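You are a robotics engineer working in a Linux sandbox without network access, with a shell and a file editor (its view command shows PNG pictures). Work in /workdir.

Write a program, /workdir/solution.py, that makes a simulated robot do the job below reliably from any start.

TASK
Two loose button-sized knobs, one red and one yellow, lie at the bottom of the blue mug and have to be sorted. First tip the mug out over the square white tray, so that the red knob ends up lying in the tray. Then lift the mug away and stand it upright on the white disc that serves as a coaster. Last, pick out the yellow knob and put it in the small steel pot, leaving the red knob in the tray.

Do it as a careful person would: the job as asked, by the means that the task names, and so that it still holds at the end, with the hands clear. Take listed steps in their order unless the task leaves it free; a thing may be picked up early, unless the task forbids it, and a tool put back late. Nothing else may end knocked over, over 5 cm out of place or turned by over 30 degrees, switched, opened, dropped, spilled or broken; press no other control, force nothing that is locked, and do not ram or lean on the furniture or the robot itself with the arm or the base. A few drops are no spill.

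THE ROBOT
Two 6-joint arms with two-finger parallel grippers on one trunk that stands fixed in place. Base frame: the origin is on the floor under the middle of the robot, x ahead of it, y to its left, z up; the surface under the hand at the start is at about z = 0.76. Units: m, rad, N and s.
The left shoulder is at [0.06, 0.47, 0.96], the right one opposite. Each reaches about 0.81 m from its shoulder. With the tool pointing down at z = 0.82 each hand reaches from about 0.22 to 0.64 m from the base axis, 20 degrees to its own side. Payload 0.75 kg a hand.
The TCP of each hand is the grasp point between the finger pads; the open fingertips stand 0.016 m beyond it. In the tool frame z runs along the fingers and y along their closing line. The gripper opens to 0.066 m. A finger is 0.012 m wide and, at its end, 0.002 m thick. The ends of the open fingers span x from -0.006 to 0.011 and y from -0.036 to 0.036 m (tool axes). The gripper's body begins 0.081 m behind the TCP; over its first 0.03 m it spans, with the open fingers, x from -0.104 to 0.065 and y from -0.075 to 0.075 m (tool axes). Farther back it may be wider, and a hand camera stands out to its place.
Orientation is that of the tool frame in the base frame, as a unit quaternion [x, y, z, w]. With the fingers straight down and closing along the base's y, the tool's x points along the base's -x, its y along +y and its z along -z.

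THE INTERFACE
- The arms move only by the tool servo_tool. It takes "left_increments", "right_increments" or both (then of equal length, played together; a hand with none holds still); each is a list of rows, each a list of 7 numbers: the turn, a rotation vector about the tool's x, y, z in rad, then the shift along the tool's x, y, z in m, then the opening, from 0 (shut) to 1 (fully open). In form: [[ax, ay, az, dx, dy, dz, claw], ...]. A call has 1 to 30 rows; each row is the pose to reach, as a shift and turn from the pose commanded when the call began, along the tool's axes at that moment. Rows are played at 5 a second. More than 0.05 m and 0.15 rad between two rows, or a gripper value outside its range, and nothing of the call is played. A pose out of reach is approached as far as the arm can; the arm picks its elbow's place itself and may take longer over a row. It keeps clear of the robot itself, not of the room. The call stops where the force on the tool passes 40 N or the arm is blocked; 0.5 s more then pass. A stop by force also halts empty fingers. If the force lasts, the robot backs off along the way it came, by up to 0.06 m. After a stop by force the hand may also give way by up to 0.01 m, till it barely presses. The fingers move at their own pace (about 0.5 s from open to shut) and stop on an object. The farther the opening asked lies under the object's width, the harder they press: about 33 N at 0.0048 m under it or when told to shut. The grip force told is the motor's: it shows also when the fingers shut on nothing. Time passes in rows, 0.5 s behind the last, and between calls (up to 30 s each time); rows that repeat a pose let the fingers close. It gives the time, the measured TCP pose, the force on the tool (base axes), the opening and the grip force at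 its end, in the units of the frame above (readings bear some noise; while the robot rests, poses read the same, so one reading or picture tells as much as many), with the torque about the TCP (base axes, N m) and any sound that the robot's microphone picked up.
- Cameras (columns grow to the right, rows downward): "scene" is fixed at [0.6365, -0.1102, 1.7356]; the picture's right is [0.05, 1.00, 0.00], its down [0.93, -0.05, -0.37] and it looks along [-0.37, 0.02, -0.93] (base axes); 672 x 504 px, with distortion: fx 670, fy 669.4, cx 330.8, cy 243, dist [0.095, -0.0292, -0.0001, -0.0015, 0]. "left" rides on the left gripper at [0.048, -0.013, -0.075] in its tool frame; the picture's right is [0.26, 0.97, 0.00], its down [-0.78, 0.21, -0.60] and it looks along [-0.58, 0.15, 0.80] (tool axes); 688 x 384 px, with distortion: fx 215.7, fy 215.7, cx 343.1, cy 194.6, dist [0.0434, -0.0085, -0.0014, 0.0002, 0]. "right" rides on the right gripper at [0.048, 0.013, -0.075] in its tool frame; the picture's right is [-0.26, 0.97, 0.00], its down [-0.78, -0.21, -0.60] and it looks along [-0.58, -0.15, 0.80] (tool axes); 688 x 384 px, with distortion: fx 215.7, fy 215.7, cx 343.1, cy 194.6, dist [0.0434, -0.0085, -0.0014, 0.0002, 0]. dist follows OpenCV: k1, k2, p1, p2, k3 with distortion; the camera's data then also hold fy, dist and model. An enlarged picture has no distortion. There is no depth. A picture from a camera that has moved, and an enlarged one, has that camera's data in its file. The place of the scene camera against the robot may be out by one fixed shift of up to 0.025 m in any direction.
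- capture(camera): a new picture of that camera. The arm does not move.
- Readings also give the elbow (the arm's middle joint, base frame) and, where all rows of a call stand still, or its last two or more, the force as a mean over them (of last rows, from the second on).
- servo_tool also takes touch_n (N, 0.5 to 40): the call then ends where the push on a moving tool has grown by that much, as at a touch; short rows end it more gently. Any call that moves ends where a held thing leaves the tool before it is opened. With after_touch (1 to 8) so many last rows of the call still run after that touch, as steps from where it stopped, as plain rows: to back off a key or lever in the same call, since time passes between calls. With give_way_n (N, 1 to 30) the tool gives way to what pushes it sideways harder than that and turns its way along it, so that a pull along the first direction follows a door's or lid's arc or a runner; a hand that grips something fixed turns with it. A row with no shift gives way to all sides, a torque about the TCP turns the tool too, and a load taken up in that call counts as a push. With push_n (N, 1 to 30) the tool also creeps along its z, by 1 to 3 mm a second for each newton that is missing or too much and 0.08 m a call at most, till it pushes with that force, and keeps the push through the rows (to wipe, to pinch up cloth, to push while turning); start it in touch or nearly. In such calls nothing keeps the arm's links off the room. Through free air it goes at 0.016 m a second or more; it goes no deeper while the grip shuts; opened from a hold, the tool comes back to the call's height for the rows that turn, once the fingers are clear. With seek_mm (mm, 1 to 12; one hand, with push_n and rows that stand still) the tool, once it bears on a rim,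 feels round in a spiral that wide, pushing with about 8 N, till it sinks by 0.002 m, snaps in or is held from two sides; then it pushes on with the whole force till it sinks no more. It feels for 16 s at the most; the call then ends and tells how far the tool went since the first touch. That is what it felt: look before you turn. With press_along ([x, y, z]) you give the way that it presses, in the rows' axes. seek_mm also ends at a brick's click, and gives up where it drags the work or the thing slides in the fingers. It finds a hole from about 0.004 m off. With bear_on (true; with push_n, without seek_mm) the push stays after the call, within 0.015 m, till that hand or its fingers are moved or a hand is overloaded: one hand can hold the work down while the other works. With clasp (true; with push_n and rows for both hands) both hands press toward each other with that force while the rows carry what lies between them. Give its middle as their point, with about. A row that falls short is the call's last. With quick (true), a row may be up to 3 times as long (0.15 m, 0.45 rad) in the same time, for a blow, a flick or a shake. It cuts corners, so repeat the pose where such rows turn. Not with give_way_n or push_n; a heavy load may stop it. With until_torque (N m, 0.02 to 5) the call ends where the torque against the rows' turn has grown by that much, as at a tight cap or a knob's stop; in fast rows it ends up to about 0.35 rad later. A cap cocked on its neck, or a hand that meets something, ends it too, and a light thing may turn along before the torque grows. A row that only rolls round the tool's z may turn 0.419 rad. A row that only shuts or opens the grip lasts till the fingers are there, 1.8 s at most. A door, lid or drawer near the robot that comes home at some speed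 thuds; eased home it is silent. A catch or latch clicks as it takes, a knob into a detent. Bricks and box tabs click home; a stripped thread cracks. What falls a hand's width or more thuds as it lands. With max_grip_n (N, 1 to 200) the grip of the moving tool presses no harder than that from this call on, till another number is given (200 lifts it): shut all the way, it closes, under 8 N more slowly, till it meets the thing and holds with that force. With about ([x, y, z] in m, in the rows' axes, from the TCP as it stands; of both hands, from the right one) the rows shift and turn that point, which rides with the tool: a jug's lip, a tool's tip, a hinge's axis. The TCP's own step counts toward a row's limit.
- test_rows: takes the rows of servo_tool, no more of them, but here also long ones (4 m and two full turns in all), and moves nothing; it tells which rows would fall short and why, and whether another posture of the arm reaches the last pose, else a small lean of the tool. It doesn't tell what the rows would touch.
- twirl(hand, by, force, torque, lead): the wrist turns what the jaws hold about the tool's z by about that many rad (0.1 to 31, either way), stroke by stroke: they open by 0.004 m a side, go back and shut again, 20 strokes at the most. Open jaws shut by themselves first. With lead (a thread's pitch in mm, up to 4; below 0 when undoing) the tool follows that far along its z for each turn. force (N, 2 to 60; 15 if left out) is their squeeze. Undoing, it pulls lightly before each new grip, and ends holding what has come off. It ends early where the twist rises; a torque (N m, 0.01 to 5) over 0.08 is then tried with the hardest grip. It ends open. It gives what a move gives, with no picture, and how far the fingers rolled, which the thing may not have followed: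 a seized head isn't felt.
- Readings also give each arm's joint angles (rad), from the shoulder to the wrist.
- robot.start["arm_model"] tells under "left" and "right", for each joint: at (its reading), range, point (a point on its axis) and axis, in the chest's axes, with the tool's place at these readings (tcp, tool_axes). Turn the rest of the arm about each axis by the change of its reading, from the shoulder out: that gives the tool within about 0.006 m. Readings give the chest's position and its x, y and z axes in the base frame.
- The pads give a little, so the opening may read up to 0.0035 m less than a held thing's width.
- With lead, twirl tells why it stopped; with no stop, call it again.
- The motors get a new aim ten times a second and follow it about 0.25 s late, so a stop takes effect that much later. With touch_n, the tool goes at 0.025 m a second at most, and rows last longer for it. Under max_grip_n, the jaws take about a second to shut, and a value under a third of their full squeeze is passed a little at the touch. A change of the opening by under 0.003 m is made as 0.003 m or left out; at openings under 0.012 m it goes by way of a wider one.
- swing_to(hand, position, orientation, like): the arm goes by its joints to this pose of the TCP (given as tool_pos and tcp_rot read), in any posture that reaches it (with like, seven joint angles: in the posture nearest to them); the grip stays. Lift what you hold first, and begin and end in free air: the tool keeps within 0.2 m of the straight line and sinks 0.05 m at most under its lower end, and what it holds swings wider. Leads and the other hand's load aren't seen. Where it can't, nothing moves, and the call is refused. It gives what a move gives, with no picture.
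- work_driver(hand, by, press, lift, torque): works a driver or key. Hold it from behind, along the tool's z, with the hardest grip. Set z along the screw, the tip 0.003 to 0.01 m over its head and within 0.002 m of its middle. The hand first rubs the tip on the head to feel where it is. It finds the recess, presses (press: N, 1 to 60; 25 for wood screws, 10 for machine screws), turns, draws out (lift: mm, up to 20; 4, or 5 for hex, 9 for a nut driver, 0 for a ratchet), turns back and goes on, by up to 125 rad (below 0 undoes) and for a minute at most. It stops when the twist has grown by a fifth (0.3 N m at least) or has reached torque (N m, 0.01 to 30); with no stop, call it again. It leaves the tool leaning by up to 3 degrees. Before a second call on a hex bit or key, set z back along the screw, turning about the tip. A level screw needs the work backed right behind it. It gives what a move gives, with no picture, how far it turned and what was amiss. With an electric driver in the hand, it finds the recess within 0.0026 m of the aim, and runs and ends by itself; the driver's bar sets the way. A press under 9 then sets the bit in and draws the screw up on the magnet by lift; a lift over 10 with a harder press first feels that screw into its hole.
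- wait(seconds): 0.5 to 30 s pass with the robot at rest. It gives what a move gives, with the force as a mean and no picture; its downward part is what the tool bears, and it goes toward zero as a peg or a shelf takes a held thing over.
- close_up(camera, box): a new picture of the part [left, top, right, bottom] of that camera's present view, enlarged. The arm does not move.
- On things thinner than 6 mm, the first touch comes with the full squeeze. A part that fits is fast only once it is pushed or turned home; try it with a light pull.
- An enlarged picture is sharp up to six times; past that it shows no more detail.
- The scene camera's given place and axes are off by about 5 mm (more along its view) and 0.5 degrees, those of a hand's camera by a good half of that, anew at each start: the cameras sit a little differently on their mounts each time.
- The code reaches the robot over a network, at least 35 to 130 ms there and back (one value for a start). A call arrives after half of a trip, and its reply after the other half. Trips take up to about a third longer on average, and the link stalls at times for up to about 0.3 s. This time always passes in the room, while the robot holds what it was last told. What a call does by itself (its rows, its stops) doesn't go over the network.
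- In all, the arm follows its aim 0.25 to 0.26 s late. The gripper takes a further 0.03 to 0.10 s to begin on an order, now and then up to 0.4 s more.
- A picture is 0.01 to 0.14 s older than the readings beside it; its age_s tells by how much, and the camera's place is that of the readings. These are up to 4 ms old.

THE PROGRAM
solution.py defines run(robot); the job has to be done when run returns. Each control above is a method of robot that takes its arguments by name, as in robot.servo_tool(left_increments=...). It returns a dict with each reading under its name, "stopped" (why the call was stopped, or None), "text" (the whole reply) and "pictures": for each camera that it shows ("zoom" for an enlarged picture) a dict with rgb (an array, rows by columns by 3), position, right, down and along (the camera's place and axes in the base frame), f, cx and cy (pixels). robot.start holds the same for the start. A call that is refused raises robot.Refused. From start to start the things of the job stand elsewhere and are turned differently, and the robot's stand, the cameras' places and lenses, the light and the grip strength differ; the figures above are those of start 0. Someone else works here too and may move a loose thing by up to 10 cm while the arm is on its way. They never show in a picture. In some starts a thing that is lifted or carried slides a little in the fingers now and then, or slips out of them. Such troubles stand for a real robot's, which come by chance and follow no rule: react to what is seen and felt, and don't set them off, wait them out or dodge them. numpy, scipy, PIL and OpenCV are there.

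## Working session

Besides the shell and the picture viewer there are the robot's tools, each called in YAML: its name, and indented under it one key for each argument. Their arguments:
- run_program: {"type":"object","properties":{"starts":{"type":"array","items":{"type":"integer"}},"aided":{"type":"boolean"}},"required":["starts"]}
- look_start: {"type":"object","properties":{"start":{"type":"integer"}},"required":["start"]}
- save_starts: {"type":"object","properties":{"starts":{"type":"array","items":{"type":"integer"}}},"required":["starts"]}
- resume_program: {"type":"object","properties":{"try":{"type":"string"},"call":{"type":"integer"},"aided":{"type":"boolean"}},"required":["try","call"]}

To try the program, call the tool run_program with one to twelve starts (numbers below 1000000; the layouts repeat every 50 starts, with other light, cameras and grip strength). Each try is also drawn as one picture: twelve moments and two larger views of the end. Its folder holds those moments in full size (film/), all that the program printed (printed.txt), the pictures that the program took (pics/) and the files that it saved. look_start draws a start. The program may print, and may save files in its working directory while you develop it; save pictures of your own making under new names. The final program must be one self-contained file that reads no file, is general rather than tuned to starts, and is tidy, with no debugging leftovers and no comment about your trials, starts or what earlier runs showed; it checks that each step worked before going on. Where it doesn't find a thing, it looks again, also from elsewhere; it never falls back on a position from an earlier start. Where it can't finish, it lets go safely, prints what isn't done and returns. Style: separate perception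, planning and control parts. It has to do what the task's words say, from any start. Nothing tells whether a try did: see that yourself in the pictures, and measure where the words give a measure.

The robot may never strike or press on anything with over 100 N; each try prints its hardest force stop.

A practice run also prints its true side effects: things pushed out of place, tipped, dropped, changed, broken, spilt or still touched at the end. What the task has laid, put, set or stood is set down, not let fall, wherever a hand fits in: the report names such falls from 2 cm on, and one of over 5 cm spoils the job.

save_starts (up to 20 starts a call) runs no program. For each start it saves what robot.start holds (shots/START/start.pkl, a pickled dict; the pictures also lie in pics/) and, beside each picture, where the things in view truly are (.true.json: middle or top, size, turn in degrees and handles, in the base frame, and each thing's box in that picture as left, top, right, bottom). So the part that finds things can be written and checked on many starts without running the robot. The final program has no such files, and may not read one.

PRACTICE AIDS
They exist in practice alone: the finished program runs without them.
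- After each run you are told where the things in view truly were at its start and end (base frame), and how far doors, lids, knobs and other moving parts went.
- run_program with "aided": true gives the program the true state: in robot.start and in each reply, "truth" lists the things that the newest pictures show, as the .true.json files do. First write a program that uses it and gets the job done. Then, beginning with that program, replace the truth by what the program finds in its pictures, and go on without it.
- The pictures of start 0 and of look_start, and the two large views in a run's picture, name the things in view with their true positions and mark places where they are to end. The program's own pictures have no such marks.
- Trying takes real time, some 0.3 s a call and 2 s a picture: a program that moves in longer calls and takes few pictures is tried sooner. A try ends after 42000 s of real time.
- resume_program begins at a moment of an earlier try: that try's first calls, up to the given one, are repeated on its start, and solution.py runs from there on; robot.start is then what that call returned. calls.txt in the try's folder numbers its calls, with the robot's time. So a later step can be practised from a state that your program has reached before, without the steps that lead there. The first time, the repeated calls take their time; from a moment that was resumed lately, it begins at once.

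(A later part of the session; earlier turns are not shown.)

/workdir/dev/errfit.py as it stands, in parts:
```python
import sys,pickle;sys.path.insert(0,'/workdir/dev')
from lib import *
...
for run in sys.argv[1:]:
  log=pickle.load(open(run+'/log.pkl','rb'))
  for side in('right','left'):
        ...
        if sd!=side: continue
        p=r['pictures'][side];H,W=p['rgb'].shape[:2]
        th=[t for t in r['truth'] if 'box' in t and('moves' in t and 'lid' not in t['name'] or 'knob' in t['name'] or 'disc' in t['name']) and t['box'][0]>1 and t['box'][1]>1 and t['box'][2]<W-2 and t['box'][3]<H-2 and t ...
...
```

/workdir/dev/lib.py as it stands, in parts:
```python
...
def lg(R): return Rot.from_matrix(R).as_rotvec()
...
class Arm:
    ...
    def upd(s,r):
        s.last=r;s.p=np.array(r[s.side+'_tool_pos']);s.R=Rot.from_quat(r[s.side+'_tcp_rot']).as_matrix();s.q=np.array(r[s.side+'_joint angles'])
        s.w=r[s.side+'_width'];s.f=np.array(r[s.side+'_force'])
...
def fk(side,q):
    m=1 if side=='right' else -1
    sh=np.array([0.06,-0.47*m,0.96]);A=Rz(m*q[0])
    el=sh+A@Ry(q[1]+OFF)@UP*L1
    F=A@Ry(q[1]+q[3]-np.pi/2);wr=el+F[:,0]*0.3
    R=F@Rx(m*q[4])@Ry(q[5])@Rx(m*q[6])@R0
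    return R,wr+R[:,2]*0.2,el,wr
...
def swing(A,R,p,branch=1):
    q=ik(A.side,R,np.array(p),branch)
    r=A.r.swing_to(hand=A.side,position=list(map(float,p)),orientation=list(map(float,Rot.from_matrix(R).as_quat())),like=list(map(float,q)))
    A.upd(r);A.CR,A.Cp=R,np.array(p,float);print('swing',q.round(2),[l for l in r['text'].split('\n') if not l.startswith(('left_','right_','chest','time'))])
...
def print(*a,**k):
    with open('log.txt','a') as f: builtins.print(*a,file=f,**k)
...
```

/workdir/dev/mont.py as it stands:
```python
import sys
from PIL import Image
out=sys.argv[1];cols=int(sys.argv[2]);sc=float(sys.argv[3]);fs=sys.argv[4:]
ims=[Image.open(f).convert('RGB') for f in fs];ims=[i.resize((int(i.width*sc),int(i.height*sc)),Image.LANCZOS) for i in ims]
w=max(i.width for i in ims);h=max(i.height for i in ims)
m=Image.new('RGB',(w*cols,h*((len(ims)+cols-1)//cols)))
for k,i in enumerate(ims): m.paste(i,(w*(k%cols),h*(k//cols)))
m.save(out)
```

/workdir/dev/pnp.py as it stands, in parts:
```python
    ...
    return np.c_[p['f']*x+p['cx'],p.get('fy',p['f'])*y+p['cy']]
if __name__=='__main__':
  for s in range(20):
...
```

View /tmp/a.png

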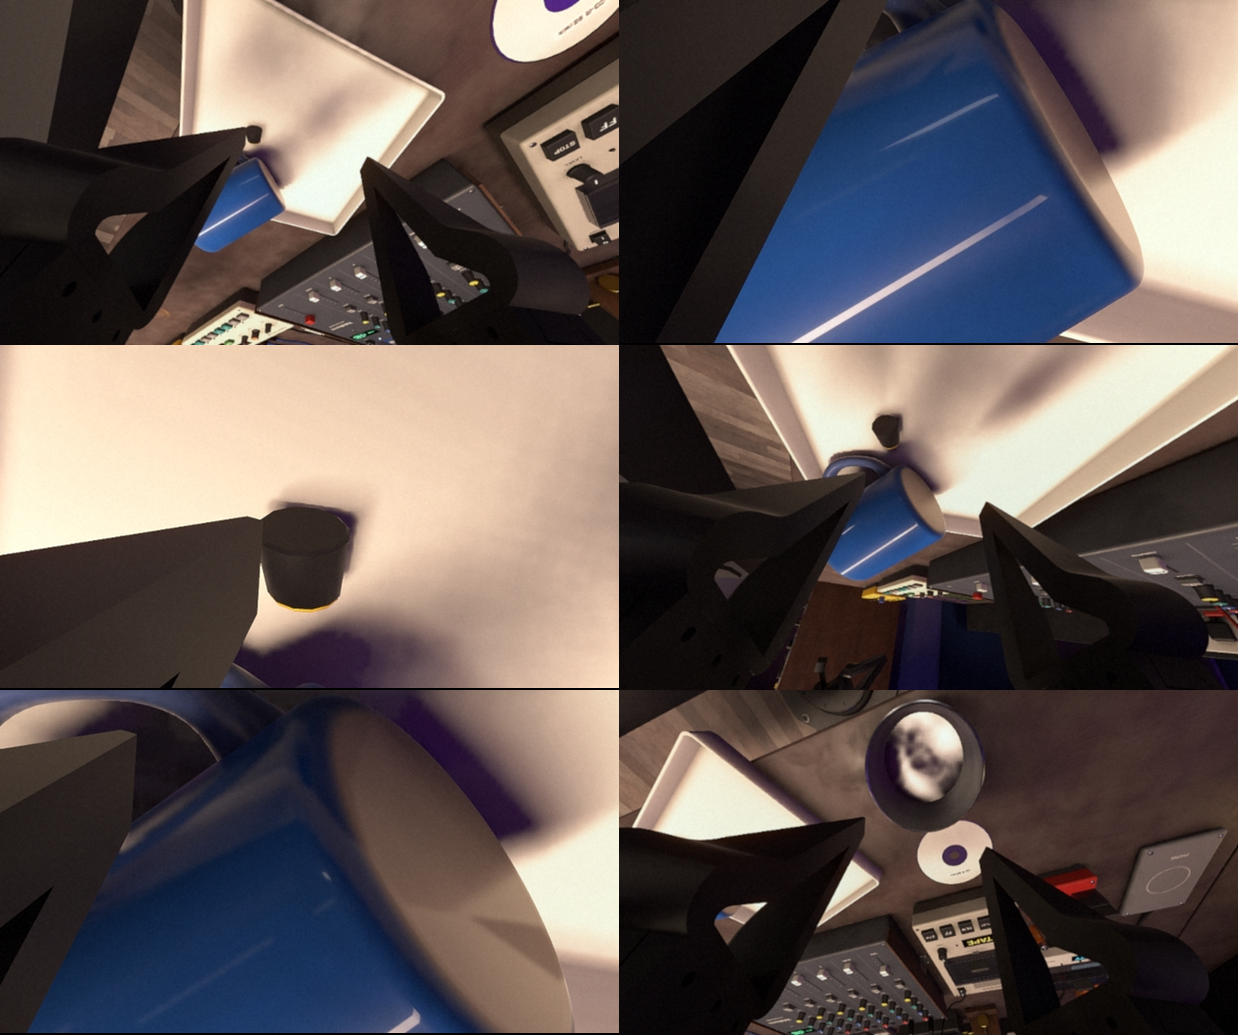

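```bash
cd /workdir
cat > dev/core0.py <<'E'
import numpy as np, cv2
from scipy.spatial.transform import Rotation
UP=np.array([0,0,1.])
def rot(v): return Rotation.from_rotvec(v).as_matrix()
def unit(v): return v/np.linalg.norm(v,axis=-1,keepdims=True)
LIGHT,BLUE=0,1
class View:
    def __init__(s,pic):
        rgb=pic['rgb'];s.f=np.array([pic['f'],pic.get('fy',pic['f'])]);s.c=np.array([pic['cx'],pic['cy']])
        s.clear=np.ones(rgb.shape[:2],np.uint8)
        if 'dist' in pic:
            K=np.array([[s.f[0],0,s.c[0]],[0,s.f[1],s.c[1]],[0,0,1]])
            mx,my=cv2.initUndistortRectifyMap(K,np.array(pic['dist']),None,K,rgb.shape[1::-1],cv2.CV_32FC1)
            rgb=cv2.remap(rgb,mx,my,cv2.INTER_CUBIC,borderMode=cv2.BORDER_REPLICATE);s.clear=cv2.remap(s.clear,mx,my,cv2.INTER_NEAREST)
        s.raw=rgb;s.rgb=cv2.GaussianBlur(rgb.astype(np.float32),(0,0),0.7)
        s.ch=[s.rgb.mean(2)/255,(s.rgb[...,2]-s.rgb[...,0])/(s.rgb.sum(2)+40)]
        s.R=np.linalg.svd(np.c_[pic['right'],pic['down'],pic['along']]);s.R=s.R[0]@s.R[2];s.t=np.array(pic['position'])
    def project(s,X,R=None,t=None):
        c=(X-(s.t if t is None else t))@(s.R if R is None else R)
        return c[...,:2]/np.maximum(c[...,2:],1e-3)*s.f+s.c
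    def sample(s,img,uv,interp=cv2.INTER_LINEAR):
        uv=np.clip(uv,-1e4,1e4).astype(np.float32).reshape(len(uv),-1,2)
        return cv2.remap(img,uv[...,0],uv[...,1],interp)
    def mask_fingers(s,tR,tp,w,R=None,t=None):
        for sg in(1,-1):
            P=np.array([[x,sg*(w/2+y),z] for xs,ys,z in(((-.009,.009),(-.002,.005),.019),((-.032,.032),(-.002,.030),-.052)) for x in xs for y in ys])
            uv=s.project(P@tR.T+tp);cv2.fillConvexPoly(s.clear,cv2.convexHull(np.clip(uv,-2e4,2e4).astype(np.int32)),0)
            P=np.array([[x,sg*(w/2+y),z] for x in(-.034,.028) for y in(-.002,.05) for z in(-.04,-.07)])
            uv=s.project(P@tR.T+tp);cv2.fillConvexPoly(s.clear,cv2.convexHull(np.clip(uv,-2e4,2e4).astype(np.int32)),0)
def circle(r,z,n=40):
    a=np.arange(n)*2*np.pi/n;d=np.c_[np.cos(a),np.sin(a),0*a];return d*r+z*UP,np.cross(UP,d),d
def tray_outline(eye,half=0.12,z=0.03):
    P=[];T=[]
    for k in range(4):
        d=rot(UP*k*np.pi/2)[:,0];t=np.cross(UP,d);s=np.linspace(-0.104,0.104,18)
        P.append(d*half+s[:,None]*t+z*UP);T.append(np.tile(t,(18,1)))
    return np.vstack(P),np.vstack(T),np.full(72,LIGHT)
def disc_outline(eye):
    P,T,_=circle(0.06,0.001,32);return P,T,np.full(32,LIGHT)
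def mug_outline(eye,r=0.039,rr=0.037):
    P,T,d=circle(rr,0.0948,32);out=[(P,T,np.full(32,LIGHT))]
    D=np.hypot(*eye[:2])
    if D>r*1.3:
        a=np.arctan2(eye[1],eye[0]);b=np.arccos(r/D);z=np.linspace(0.01,0.088,8)
        for sg in(1,-1):
            out.append((r*np.array([np.cos(a+sg*b),np.sin(a+sg*b),0])+z[:,None]*UP,np.tile(sg*UP,(8,1)),np.full(8,BLUE)))
    return tuple(np.concatenate(x) for x in zip(*out))
def edges(v,X,T,kind,R,t,reach):
    uv=v.project(X,R,t);tg=unit(v.project(X+1e-4*T,R,t)-uv+1e-12);n=np.c_[-tg[:,1],tg[:,0]]
    s=np.arange(-reach-1,reach+1.01,0.5);pts=uv[:,None]+s[None,:,None]*n[:,None]
    prof=np.zeros(pts.shape[:2])
    for k in np.unique(kind):
        m=kind==k;prof[m]=sum(v.sample(v.ch[k],pts[m]+j*tg[m][:,None]) for j in(-1.5,0,1.5))/3
    ok=v.sample(v.clear,pts,cv2.INTER_NEAREST)>0
    d=(prof[:,:-4]-prof[:,4:])*(ok[:,:-4]&ok[:,4:]);ss=s[2:-2]
    sc=d*np.exp(-0.5*(ss/reach)**2);j=np.clip(sc.argmax(1),1,len(ss)-2);i=np.arange(len(X))
    a,b,c=d[i,j-1],d[i,j],d[i,j+1];off=ss[j]+0.5*np.clip(0.5*(a-c)/np.minimum(a-2*b+c,-1e-6),-1,1)
    good=(b>0.04)&(a>0)&(c>0)&ok[:,len(s)//2]
    return uv+off[:,None]*n,n,good,b
E
cat > dev/fit0.py <<'E'
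import sys,pickle;sys.path.insert(0,'/workdir/dev')
from lib import fk,hd,lg,Rot
from core0 import *
from scipy.optimize import least_squares
np.set_printoptions(precision=1,suppress=True,linewidth=200)
def things(truth):
    o=[]
    for t in truth:
        if 'centre' not in t: continue
        c=np.array(t['centre']);c[2]=0.76;R=rot(UP*np.radians(t.get('yaw',0)))
        if t['name']=='mug': o.append((mug_outline,R,c-0.019*R[:,0]))
        if t['name']=='badge tub': o.append((tray_outline,R,c))
        if t['name']=='blank disc': o.append((disc_outline,R,c))
    return o
def model(obj,t):
    o=[]
    for f,R,c in obj:
        P,T,k=f((t-c)@R);o.append((P@R.T+c,T@R.T,k))
    return [np.concatenate(x) for x in zip(*o)]
def fit(v,obj,tp):
    X,T,k=model(obj,v.t);best=None
    g=np.radians(np.arange(-8,8.1,2));pose=lambda x:(rot(x[:3])@v.R,v.t+x[3:])
    cand=[]
    for a in g:
      for b in g:
        for c in g[1::2]:
            x=np.r_[v.R@[a,b,c],0,0,0];R,t=pose(x);uv=v.project(X,R,t);tg=unit(v.project(X+1e-4*T,R,t)-uv+1e-12);n=np.c_[-tg[:,1],tg[:,0]]
            ok=(v.sample(v.clear,uv-6*n)*v.sample(v.clear,uv+6*n))[:,0]
            cand.append((((v.sample(v.ch[0],uv-6*n)-v.sample(v.ch[0],uv+6*n))[:,0]*ok*(k==0)).sum(),x))
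    x=max(cand,key=lambda c:c[0])[1]
    for reach in(14,10,6,4,3):
        R,t=pose(x);X,T,k=model(obj,t);e,n,good,_=edges(v,X,T,k,R,t,reach)
        f=lambda x:np.r_[((v.project(X,*pose(x))-e)*n).sum(1)[good],x[:3]/0.1,x[3:]/0.02]
        r=least_squares(f,x,loss='cauchy',f_scale=reach/4);x=r.x
    return x,X[good],e[good],n[good],r.fun[:-6],X,pose(x)
if __name__=='__main__':
  for run in sys.argv[1:]:
    log=pickle.load(open(run+'/log.pkl','rb'));obj=things(log[0][2]['truth']);out=[]
    for i,(side,w,r) in enumerate(log[1:]):
        v=View(r['pictures'][side]);tp=np.array(w[side+'_tool_pos']);tR=Rot.from_quat(w[side+'_tcp_rot']).as_matrix();v.mask_fingers(tR,tp,0.066)
        x,X,e,n,res,XA,(R,t)=fit(v,obj,tp)
        im=v.raw.copy();im[v.clear==0]=im[v.clear==0]//2+np.uint8([0,40,0])
        for p in v.project(XA,R,t): cv2.circle(im,tuple(np.clip(p,-1e4,1e4).round().astype(int)),1,(255,0,0),-1)
        cv2.imwrite(f'/tmp/f{i:02d}.png',im[...,::-1])
        out.append(dict(side=side,q=w[side+'_joint angles'],tp=tp,tR=tR,R=v.R,t=v.t,f=v.f,c=v.c,X=X,e=e,n=n,res=res,x=x))
        if i%4==0: print(i,side,len(X),'med %.2f'%np.median(np.abs(res)),(np.abs(res)<1).mean().round(2),np.degrees(x[:3]),x[3:]*1e3)
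    pickle.dump(out,open(run+'/fits.pkl','wb'))
E
python3 dev/fit0.py runs/005_start8 runs/005_start1; python3 dev/mont.py /tmp/a.png 2 1 /tmp/f0{1,4}.png /tmp/f{16,23}.png
```

```text
0 right 62 med 0.25 1.0 [-1.8 -3.7  5. ] [3.6 7.1 1.8]
4 right 58 med 0.23 0.78 [1.6 0.9 2.6] [ 9.3 10.6 25.8]
8 right 53 med 0.15 0.89 [-2.2 -3.4  4.8] [3.4 8.2 1.6]
12 right 78 med 0.18 0.96 [-2.4 -3.5  3.7] [ 3.7  7.  -2. ]
16 left 48 med 0.04 0.98 [ 1.  -0.8 -3.1] [ 6.2 -0.2  4.9]
20 left 51 med 0.25 0.98 [ 1.  -1.5 -2.7] [-10.9   0.5   1.1]
24 left 136 med 0.35 0.83 [ 2.5 -2.4 -1.9] [-14.1   3.4   5. ]
28 left 72 med 0.42 0.9 [ 0.8 -2.3 -2.8] [-11.8   3.2  -2.1]
0 right 67 med 0.22 0.97 [-4.7 -2.8 -0.3] [-3.2  3.6 -0.2]
4 right 85 med 0.29 0.8 [-4.3 -2.5 -2.3] [-1.   9.1 -8.4]
8 right 70 med 0.17 0.89 [-3.7 -4.2 -0.8] [-4.2  4.2 -1.5]
12 right 118 med 0.56 0.65 [-3.3  2.9  0.7] [ 6.6  0.9 -8.6]
16 left 58 med 0.34 0.72 [-2.   6.3  1.5] [31.1 -0.5 13.9]
20 left 117 med 0.26 0.81 [ 0.1 -1.2 -0.3] [2.4 0.1 2.4]
24 left 94 med 0.11 0.81 [-0.2  0.2 -0.8] [-6.9 -2.9  1.7]
28 left 90 med 0.24 0.76 [-0.5 -0.8 -0.9] [-6.3 -0.8 -0.5]
```

View /tmp/a.png

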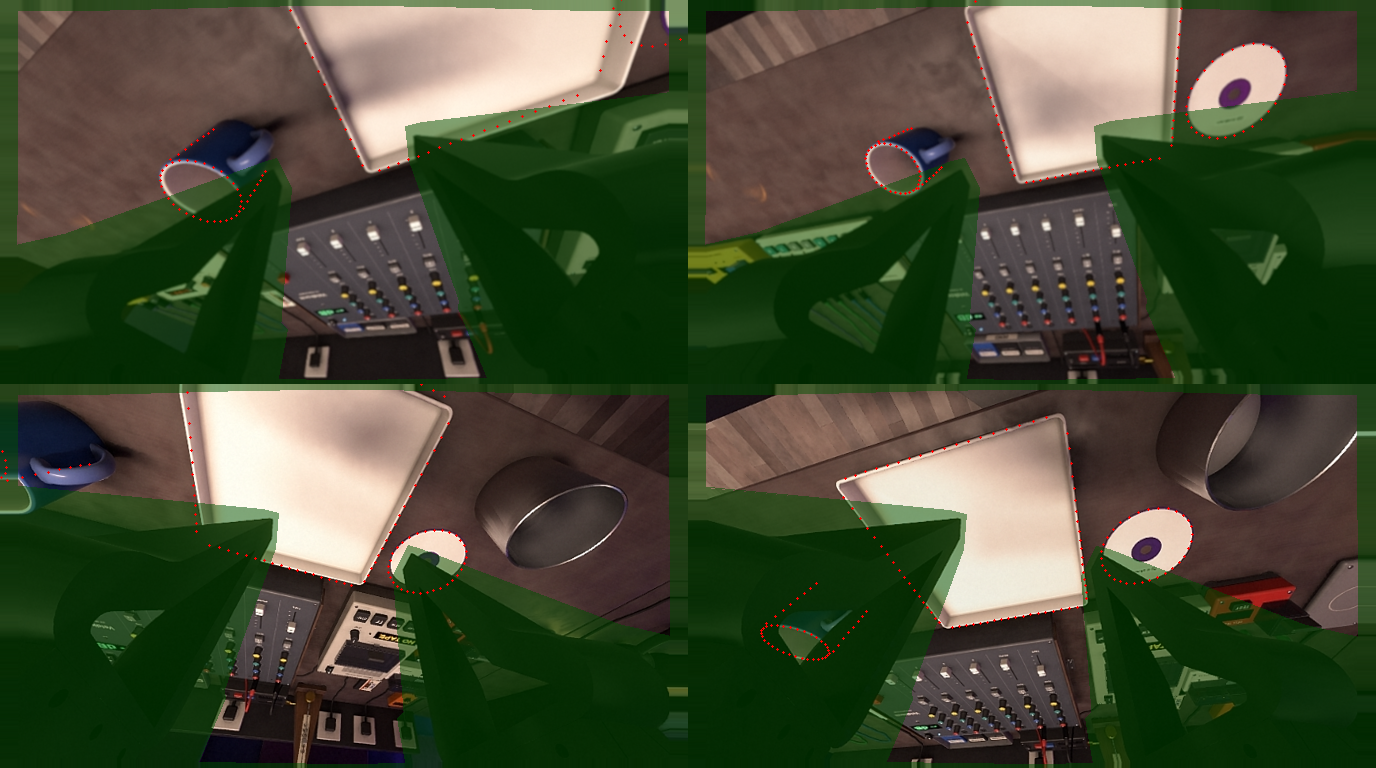

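```bash
cd /workdir; cat > dev/fing.py <<'E'
import sys,pickle;sys.path.insert(0,'/workdir/dev')
from lib import Rot
from core0 import *
ims=[]
for run,side in(('runs/005_start1','right'),('runs/005_start8','left')):
    log=[l for l in pickle.load(open(run+'/log.pkl','rb')) if l[0]==side]
    vs=[View(r['pictures'][side]) for _,w,r in log];m=np.mean([v.raw for v in vs],0);m=(np.clip(m/110,0,1)**0.6*255).astype(np.uint8)
    v=vs[0];w=log[0][1];tp=np.array(w[side+'_tool_pos']);tR=Rot.from_quat(w[side+'_tcp_rot']).as_matrix()
    m=cv2.resize(m,None,fx=2,fy=2,interpolation=cv2.INTER_CUBIC)
    for sg in(1,-1):
        for (z,x0,x1,y) in((0.016,-.005,.005,0.002),(-0.01,-.011,.011,0.010),(-0.04,-.019,.019,0.019)):
            P=np.array([[x0,sg*.033,z],[x1,sg*.033,z],[x1,sg*(.033+y),z],[x0,sg*(.033+y),z]])
            cv2.polylines(m,[((v.project(P@tR.T+tp)+.25)*2).round().astype(np.int32)],True,(255,0,0),1)
    ims.append(m[200:600])
cv2.imwrite('/tmp/a.png',np.vstack(ims)[...,::-1])
import json
j=json.load(open('runs/002_start4/pics/002_zoom.json'));print(j)
st=pickle.load(open('shots/4/start.pkl','rb'));p=np.array(st['left_tool_pos']);d=(p-j['position'])@np.array(j['along']);print('mm/px',d/j['f']*1e3)
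im=cv2.imread('runs/002_start4/pics/002_zoom.png');im=(np.clip(im/100,0,1)**0.6*255).astype(np.uint8);cv2.imwrite('/tmp/b.png',cv2.resize(im[60:,150:],None,fx=1.6,fy=1.6))
E
python3 dev/fing.py
```

```text
{'position': [0.3363, 0.737, 1.1715], 'right': [-0.9987, 0.0516, 0.0], 'down': [0.0179, 0.3465, -0.9379], 'along': [-0.0484, -0.9366, -0.3469], 'f': 1734.6, 'cx': 449.5, 'cy': 770.4, 'age_s': 0.051}
mm/px 0.4170490660671048
```

View /tmp/a.png

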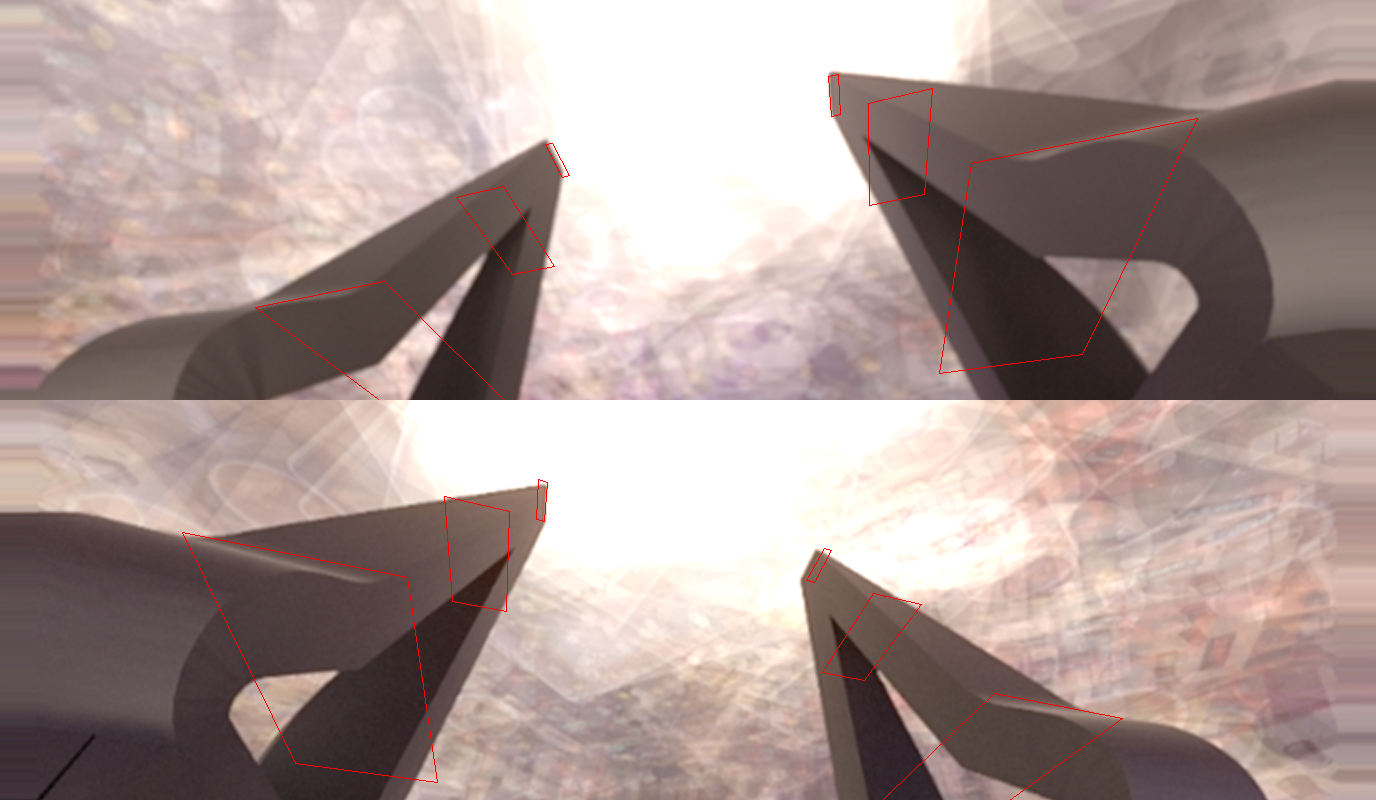

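View /tmp/b.png

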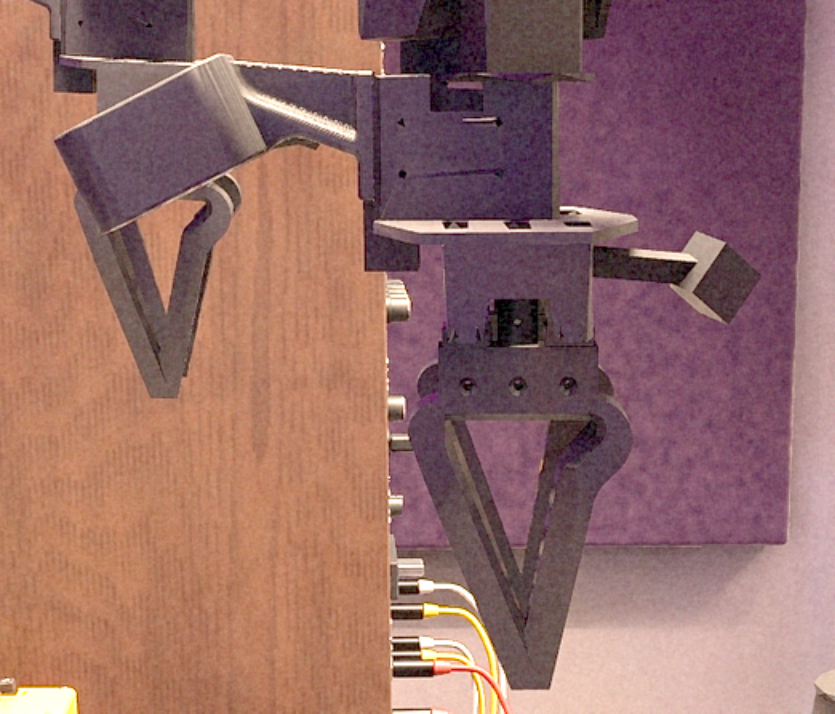

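```bash
cd /workdir
python3 - <<'E'
import re
s=open('/workdir/dev/core0.py').read()
s=s.replace("(((-.009,.009),(-.002,.005),.019),((-.032,.032),(-.002,.030),-.052))","(((-.007,.007),(-.002,.004),.018),((-.022,.022),(-.002,.022),-.042))")
s=s.replace("for x in(-.034,.028) for y in(-.002,.05) for z in(-.04,-.07)","for x in(-.03,.027) for y in(-.002,.05) for z in(-.046,-.07)")
s=s.replace("    sc=d*np.exp","    sc=np.where((kind==LIGHT)[:,None],d/(np.minimum(np.roll(prof,-3,1)[:,4:],prof[:,4:])+0.08)*prof[:,:-4],d)*np.exp")
s=s.replace("j=np.clip(sc.argmax(1),1,len(ss)-2);i=np.arange(len(X))","j=sc.argmax(1);i=np.arange(len(X));j=np.clip((d*(np.abs(np.arange(len(ss))-j[:,None])<=3)).argmax(1),1,len(ss)-2)")
open('/workdir/dev/core0.py','w').write(s)
E
cat > dev/errfit.py <<'E'
import sys,pickle;sys.path.insert(0,'/workdir/dev')
from lib import fk,hd,lg,Rot
from core0 import *
from fit0 import things,model
from scipy.optimize import least_squares
np.set_printoptions(precision=1,suppress=True,linewidth=200)
J6=(0,1,3,4,5,6)
def axes(side,q):
    R,p,el,wr=fk(side,q);out=[]
    for j in J6:
        d=np.array(q,float);d[j]+=1e-5;R2,p2,_,_=fk(side,d);out.append(np.r_[lg(R2@R.T),p2-p]/1e-5)
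    return np.array(out).T
def grav(side,q):
    def U(q):
        R,p,el,wr=fk(side,q);return 9.81*(0.4*el[2]+0.9*(el[2]+wr[2])/2+0.9*(wr+R[:,2]*0.08)[2])
    return np.array([-(U(np.array(q)+1e-5*np.eye(7)[j])-U(q))/1e-5 for j in J6])
def pose(d,x,mode):
    v=d['v'];dq=x[:6]*('off' in mode)+x[6:12]*d['g']*('+g' in mode);e=d['J']@dq
    dR=rot(e[:3]+d['tR']@x[12:15]+x[18:21]);return dR@v.R,d['tp']+e[3:]+d['tR']@x[15:18]+dR@(v.t-d['tp'])+x[21:24]
if __name__=='__main__':
 for run in sys.argv[1:]:
  log=pickle.load(open(run+'/log.pkl','rb'));obj=things(log[0][2]['truth']);fits=pickle.load(open(run+'/fits.pkl','rb'))
  for side in('right','left'):
    D=[]
    for (sd,w,r),ft in zip(log[1:],fits):
        if sd!=side: continue
        v=View(r['pictures'][side]);v.mask_fingers(ft['tR'],ft['tp'],0.066);D.append(dict(ft,v=v,J=axes(side,ft['q']),g=grav(side,ft['q'])))
    for mode in('tool','off','off+g','off+g+tool+base'):
        t='tool' in mode;b='base' in mode
        sig=np.r_[[0.1]*6,[0.05]*6,[0.1 if t else 0.004]*3,[0.02 if t else 0.002]*3,[0.1 if b else 1e-4]*3,[0.02 if b else 1e-4]*3]
        x=np.zeros(24)
        for it in range(4):
            f=lambda x:np.concatenate([((d['v'].project(d['X'],*pose(d,x,mode))-d['e'])*d['n']).sum(1) for d in D]+[x/sig])
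            r=least_squares(f,x,loss='cauchy',f_scale=[4,2,1,1][it],x_scale=sig);x=r.x
            for d in D:
                R,t_=pose(d,x,mode);X,T,k=model(obj,t_);e,n,good,_=edges(d['v'],X,T,k,R,t_,[8,6,5,5][it]);d.update(X=X[good],e=e[good],n=n[good])
        print(run[-7:],side,mode,'med px %.2f'%np.median(np.abs(r.fun[:-24])),'off',np.degrees(x[:6]),'k',np.degrees(x[6:12]),'mount',np.degrees(x[12:15]),x[15:18]*1e3,np.degrees(x[18:21]),x[21:]*1e3)
        if mode=='off+g':
            E=[]
            for i,d in enumerate(D):
                R,t_=pose(d,x,mode);y=np.zeros(6);ps=lambda y:(rot(y[:3])@R,d['tp']+y[3:]+rot(y[:3])@(t_-d['tp']))
                y=least_squares(lambda y:np.r_[((d['v'].project(d['X'],*ps(y))-d['e'])*d['n']).sum(1),y[:3]/0.01,y[3:]/0.004],y,loss='cauchy').x;E.append(np.r_[np.degrees(y[:3]),y[3:]*1e3])
            print('      per-view rms',np.sqrt((np.array(E)**2).mean(0)),'max',np.abs(E).max(0))
E
python3 dev/fit0.py runs/005_start8 runs/005_start1 >/dev/null; time python3 dev/errfit.py runs/005_start8 runs/005_start1
```

```text
_start8 right tool med px 1.21 off [0. 0. 0. 0. 0. 0.] k [0. 0. 0. 0. 0. 0.] mount [-0.7  0.7  1. ] [ -0.9  -5.5 -20.8] [-1.5 -4.6  5.3] [ -5.6   5.8 -18.5]
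_start8 right off med px 0.33 off [ 1.4  0.1 -0.1 -3.9 -1.5 -2.4] k [-0.  0. -0. -0. -0. -0.] mount [-0.1  0.1 -0. ] [ 0.7 -2.9 -1.5] [-0.  0.  0.] [-5.4  2.2 -0. ]
_start8 right off+g med px 0.29 off [ 1.4 -0.1  1.1 -3.8 -1.3 -2.4] k [-0.  -0.  -0.3  0.6  0.4 -0. ] mount [-0.1  0.2 -0. ] [ 0.4 -2.6  0.2] [-0.  0.  0.] [-3.8  2.1  0. ]
      per-view rms [0.2 0.3 0.2 0.8 0.7 2.3] max [0.6 0.9 0.5 1.7 1.9 7. ]
_start8 right off+g+tool+base med px 0.28 off [ 1.3 -0.1  1.  -3.7 -1.4  0.2] k [ 0.  -0.  -0.3  0.7  0.5  0. ] mount [-0.1  0.1 -2.6] [ 0.5 -2.7  0.7] [-0.1  0.1  0.1] [-4.3  2.5  0.6]
_start8 left tool med px 0.62 off [0. 0. 0. 0. 0. 0.] k [0. 0. 0. 0. 0. 0.] mount [-0.1 -0.2  0.6] [ 6.7  0.2 -2.1] [ 1.2 -1.2 -2.2] [-1.  -2.5  1.4]
_start8 left off med px 0.37 off [ 0.5  0.3 -0.1 -1.3  0.1 -2.4] k [ 0.  0.  0.  0.  0. -0.] mount [ 0. -0. -0.] [ 6.2  0.6 -1.6] [-0. -0.  0.] [ 0.  -1.2  4. ]
_start8 left off+g med px 0.40 off [ 0.5 -0.2  0.  -1.3  0.1 -2.4] k [ 0.   0.   0.  -0.4 -0.4  0. ] mount [-0.   0.1 -0. ] [ 5.8  0.4 -4.1] [ 0. -0.  0.] [ 0.  -1.7  0. ]
      per-view rms [0.4 0.6 0.2 3.4 1.8 2.9] max [0.9 1.2 0.4 7.3 3.5 8.1]
_start8 left off+g+tool+base med px 0.38 off [ 0.8 -0.   0.  -1.2  0.3 -1.8] k [ 0.   0.   0.  -0.1 -0.6 -0. ] mount [0.1 0.  0.4] [ 6.2  0.6 -4.1] [ 0.1 -0.2  0.1] [ 2.7 -1.1  0.1]
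_start1 right tool med px 1.05 off [0. 0. 0. 0. 0. 0.] k [0. 0. 0. 0. 0. 0.] mount [-0.3  0.3  8.6] [ 1.5 -0.1 -1.4] [-3.4 -4.6  7.5] [-1.6 -0.  -5.3]
_start1 right off med px 0.46 off [ 1.2  0.5 -0.5 -4.6  0.7  2.9] k [ 0. -0.  0.  0.  0. -0.] mount [-0.   0.4  0. ] [1.3 0.1 2. ] [-0. -0. -0.] [0.  4.4 0. ]
_start1 right off+g med px 0.47 off [ 1.2  0.9 -0.7 -4.6  0.7  2.9] k [-0.  -0.  -0.   0.  -0.3  0. ] mount [-0.   0.4  0. ] [1.2 0.1 1.9] [-0. -0. -0.] [0.  3.8 0. ]
      per-view rms [0.5 1.1 0.3 4.3 2.4 1.4] max [ 2.   3.1  0.7 14.2  8.9  4.1]
_start1 right off+g+tool+base med px 0.42 off [ 1.4  1.  -1.3 -4.2  0.6  4.9] k [-0.  -0.   0.3  0.7 -0.5  0. ] mount [-0.1  0.4 -1.4] [1.4 0.2 2. ] [ 0.  -0.7  0.4] [3.2 2.8 2.8]
_start1 left tool med px 0.90 off [0. 0. 0. 0. 0. 0.] k [0. 0. 0. 0. 0. 0.] mount [ 0.4 -0.3  2.6] [ 5.4  0.5 -8.2] [-0.  -0.   2.1] [-0.9 -9.5 -5.2]
_start1 left off med px 0.27 off [-0.1  0.5 -0.4  0.3 -1.  -0.9] k [ 0. -0. -0.  0.  0.  0.] mount [-0.2  0.4  0. ] [ 2.   0.2 -1.5] [ 0. -0.  0.] [-5.7  0.   3.4]
_start1 left off+g med px 0.29 off [-0.   0.  -0.3  0.4 -0.9 -0.9] k [-0.   0.   0.  -0.2 -0.3  0. ] mount [-0.2  0.4  0. ] [ 1.8 -0.1 -3.2] [ 0. -0.  0.] [-4.5  0.   0. ]
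      per-view rms [0.3 0.2 0.2 1.3 1.2 2.5] max [0.6 0.6 0.4 2.9 3.2 9.2]
_start1 left off+g+tool+base med px 0.23 off [-0.   0.6 -0.4  0.4 -1.   0.3] k [-0.  -0.  -0.   0.1  0.  -0. ] mount [-0.1  0.3  1.2] [ 2.   0.5 -1.1] [ 0.1 -0.1  0. ] [-4.8  0.4  3.7]
real	0m11.256s
user	0m21.162s
sys	0m0.213s
```

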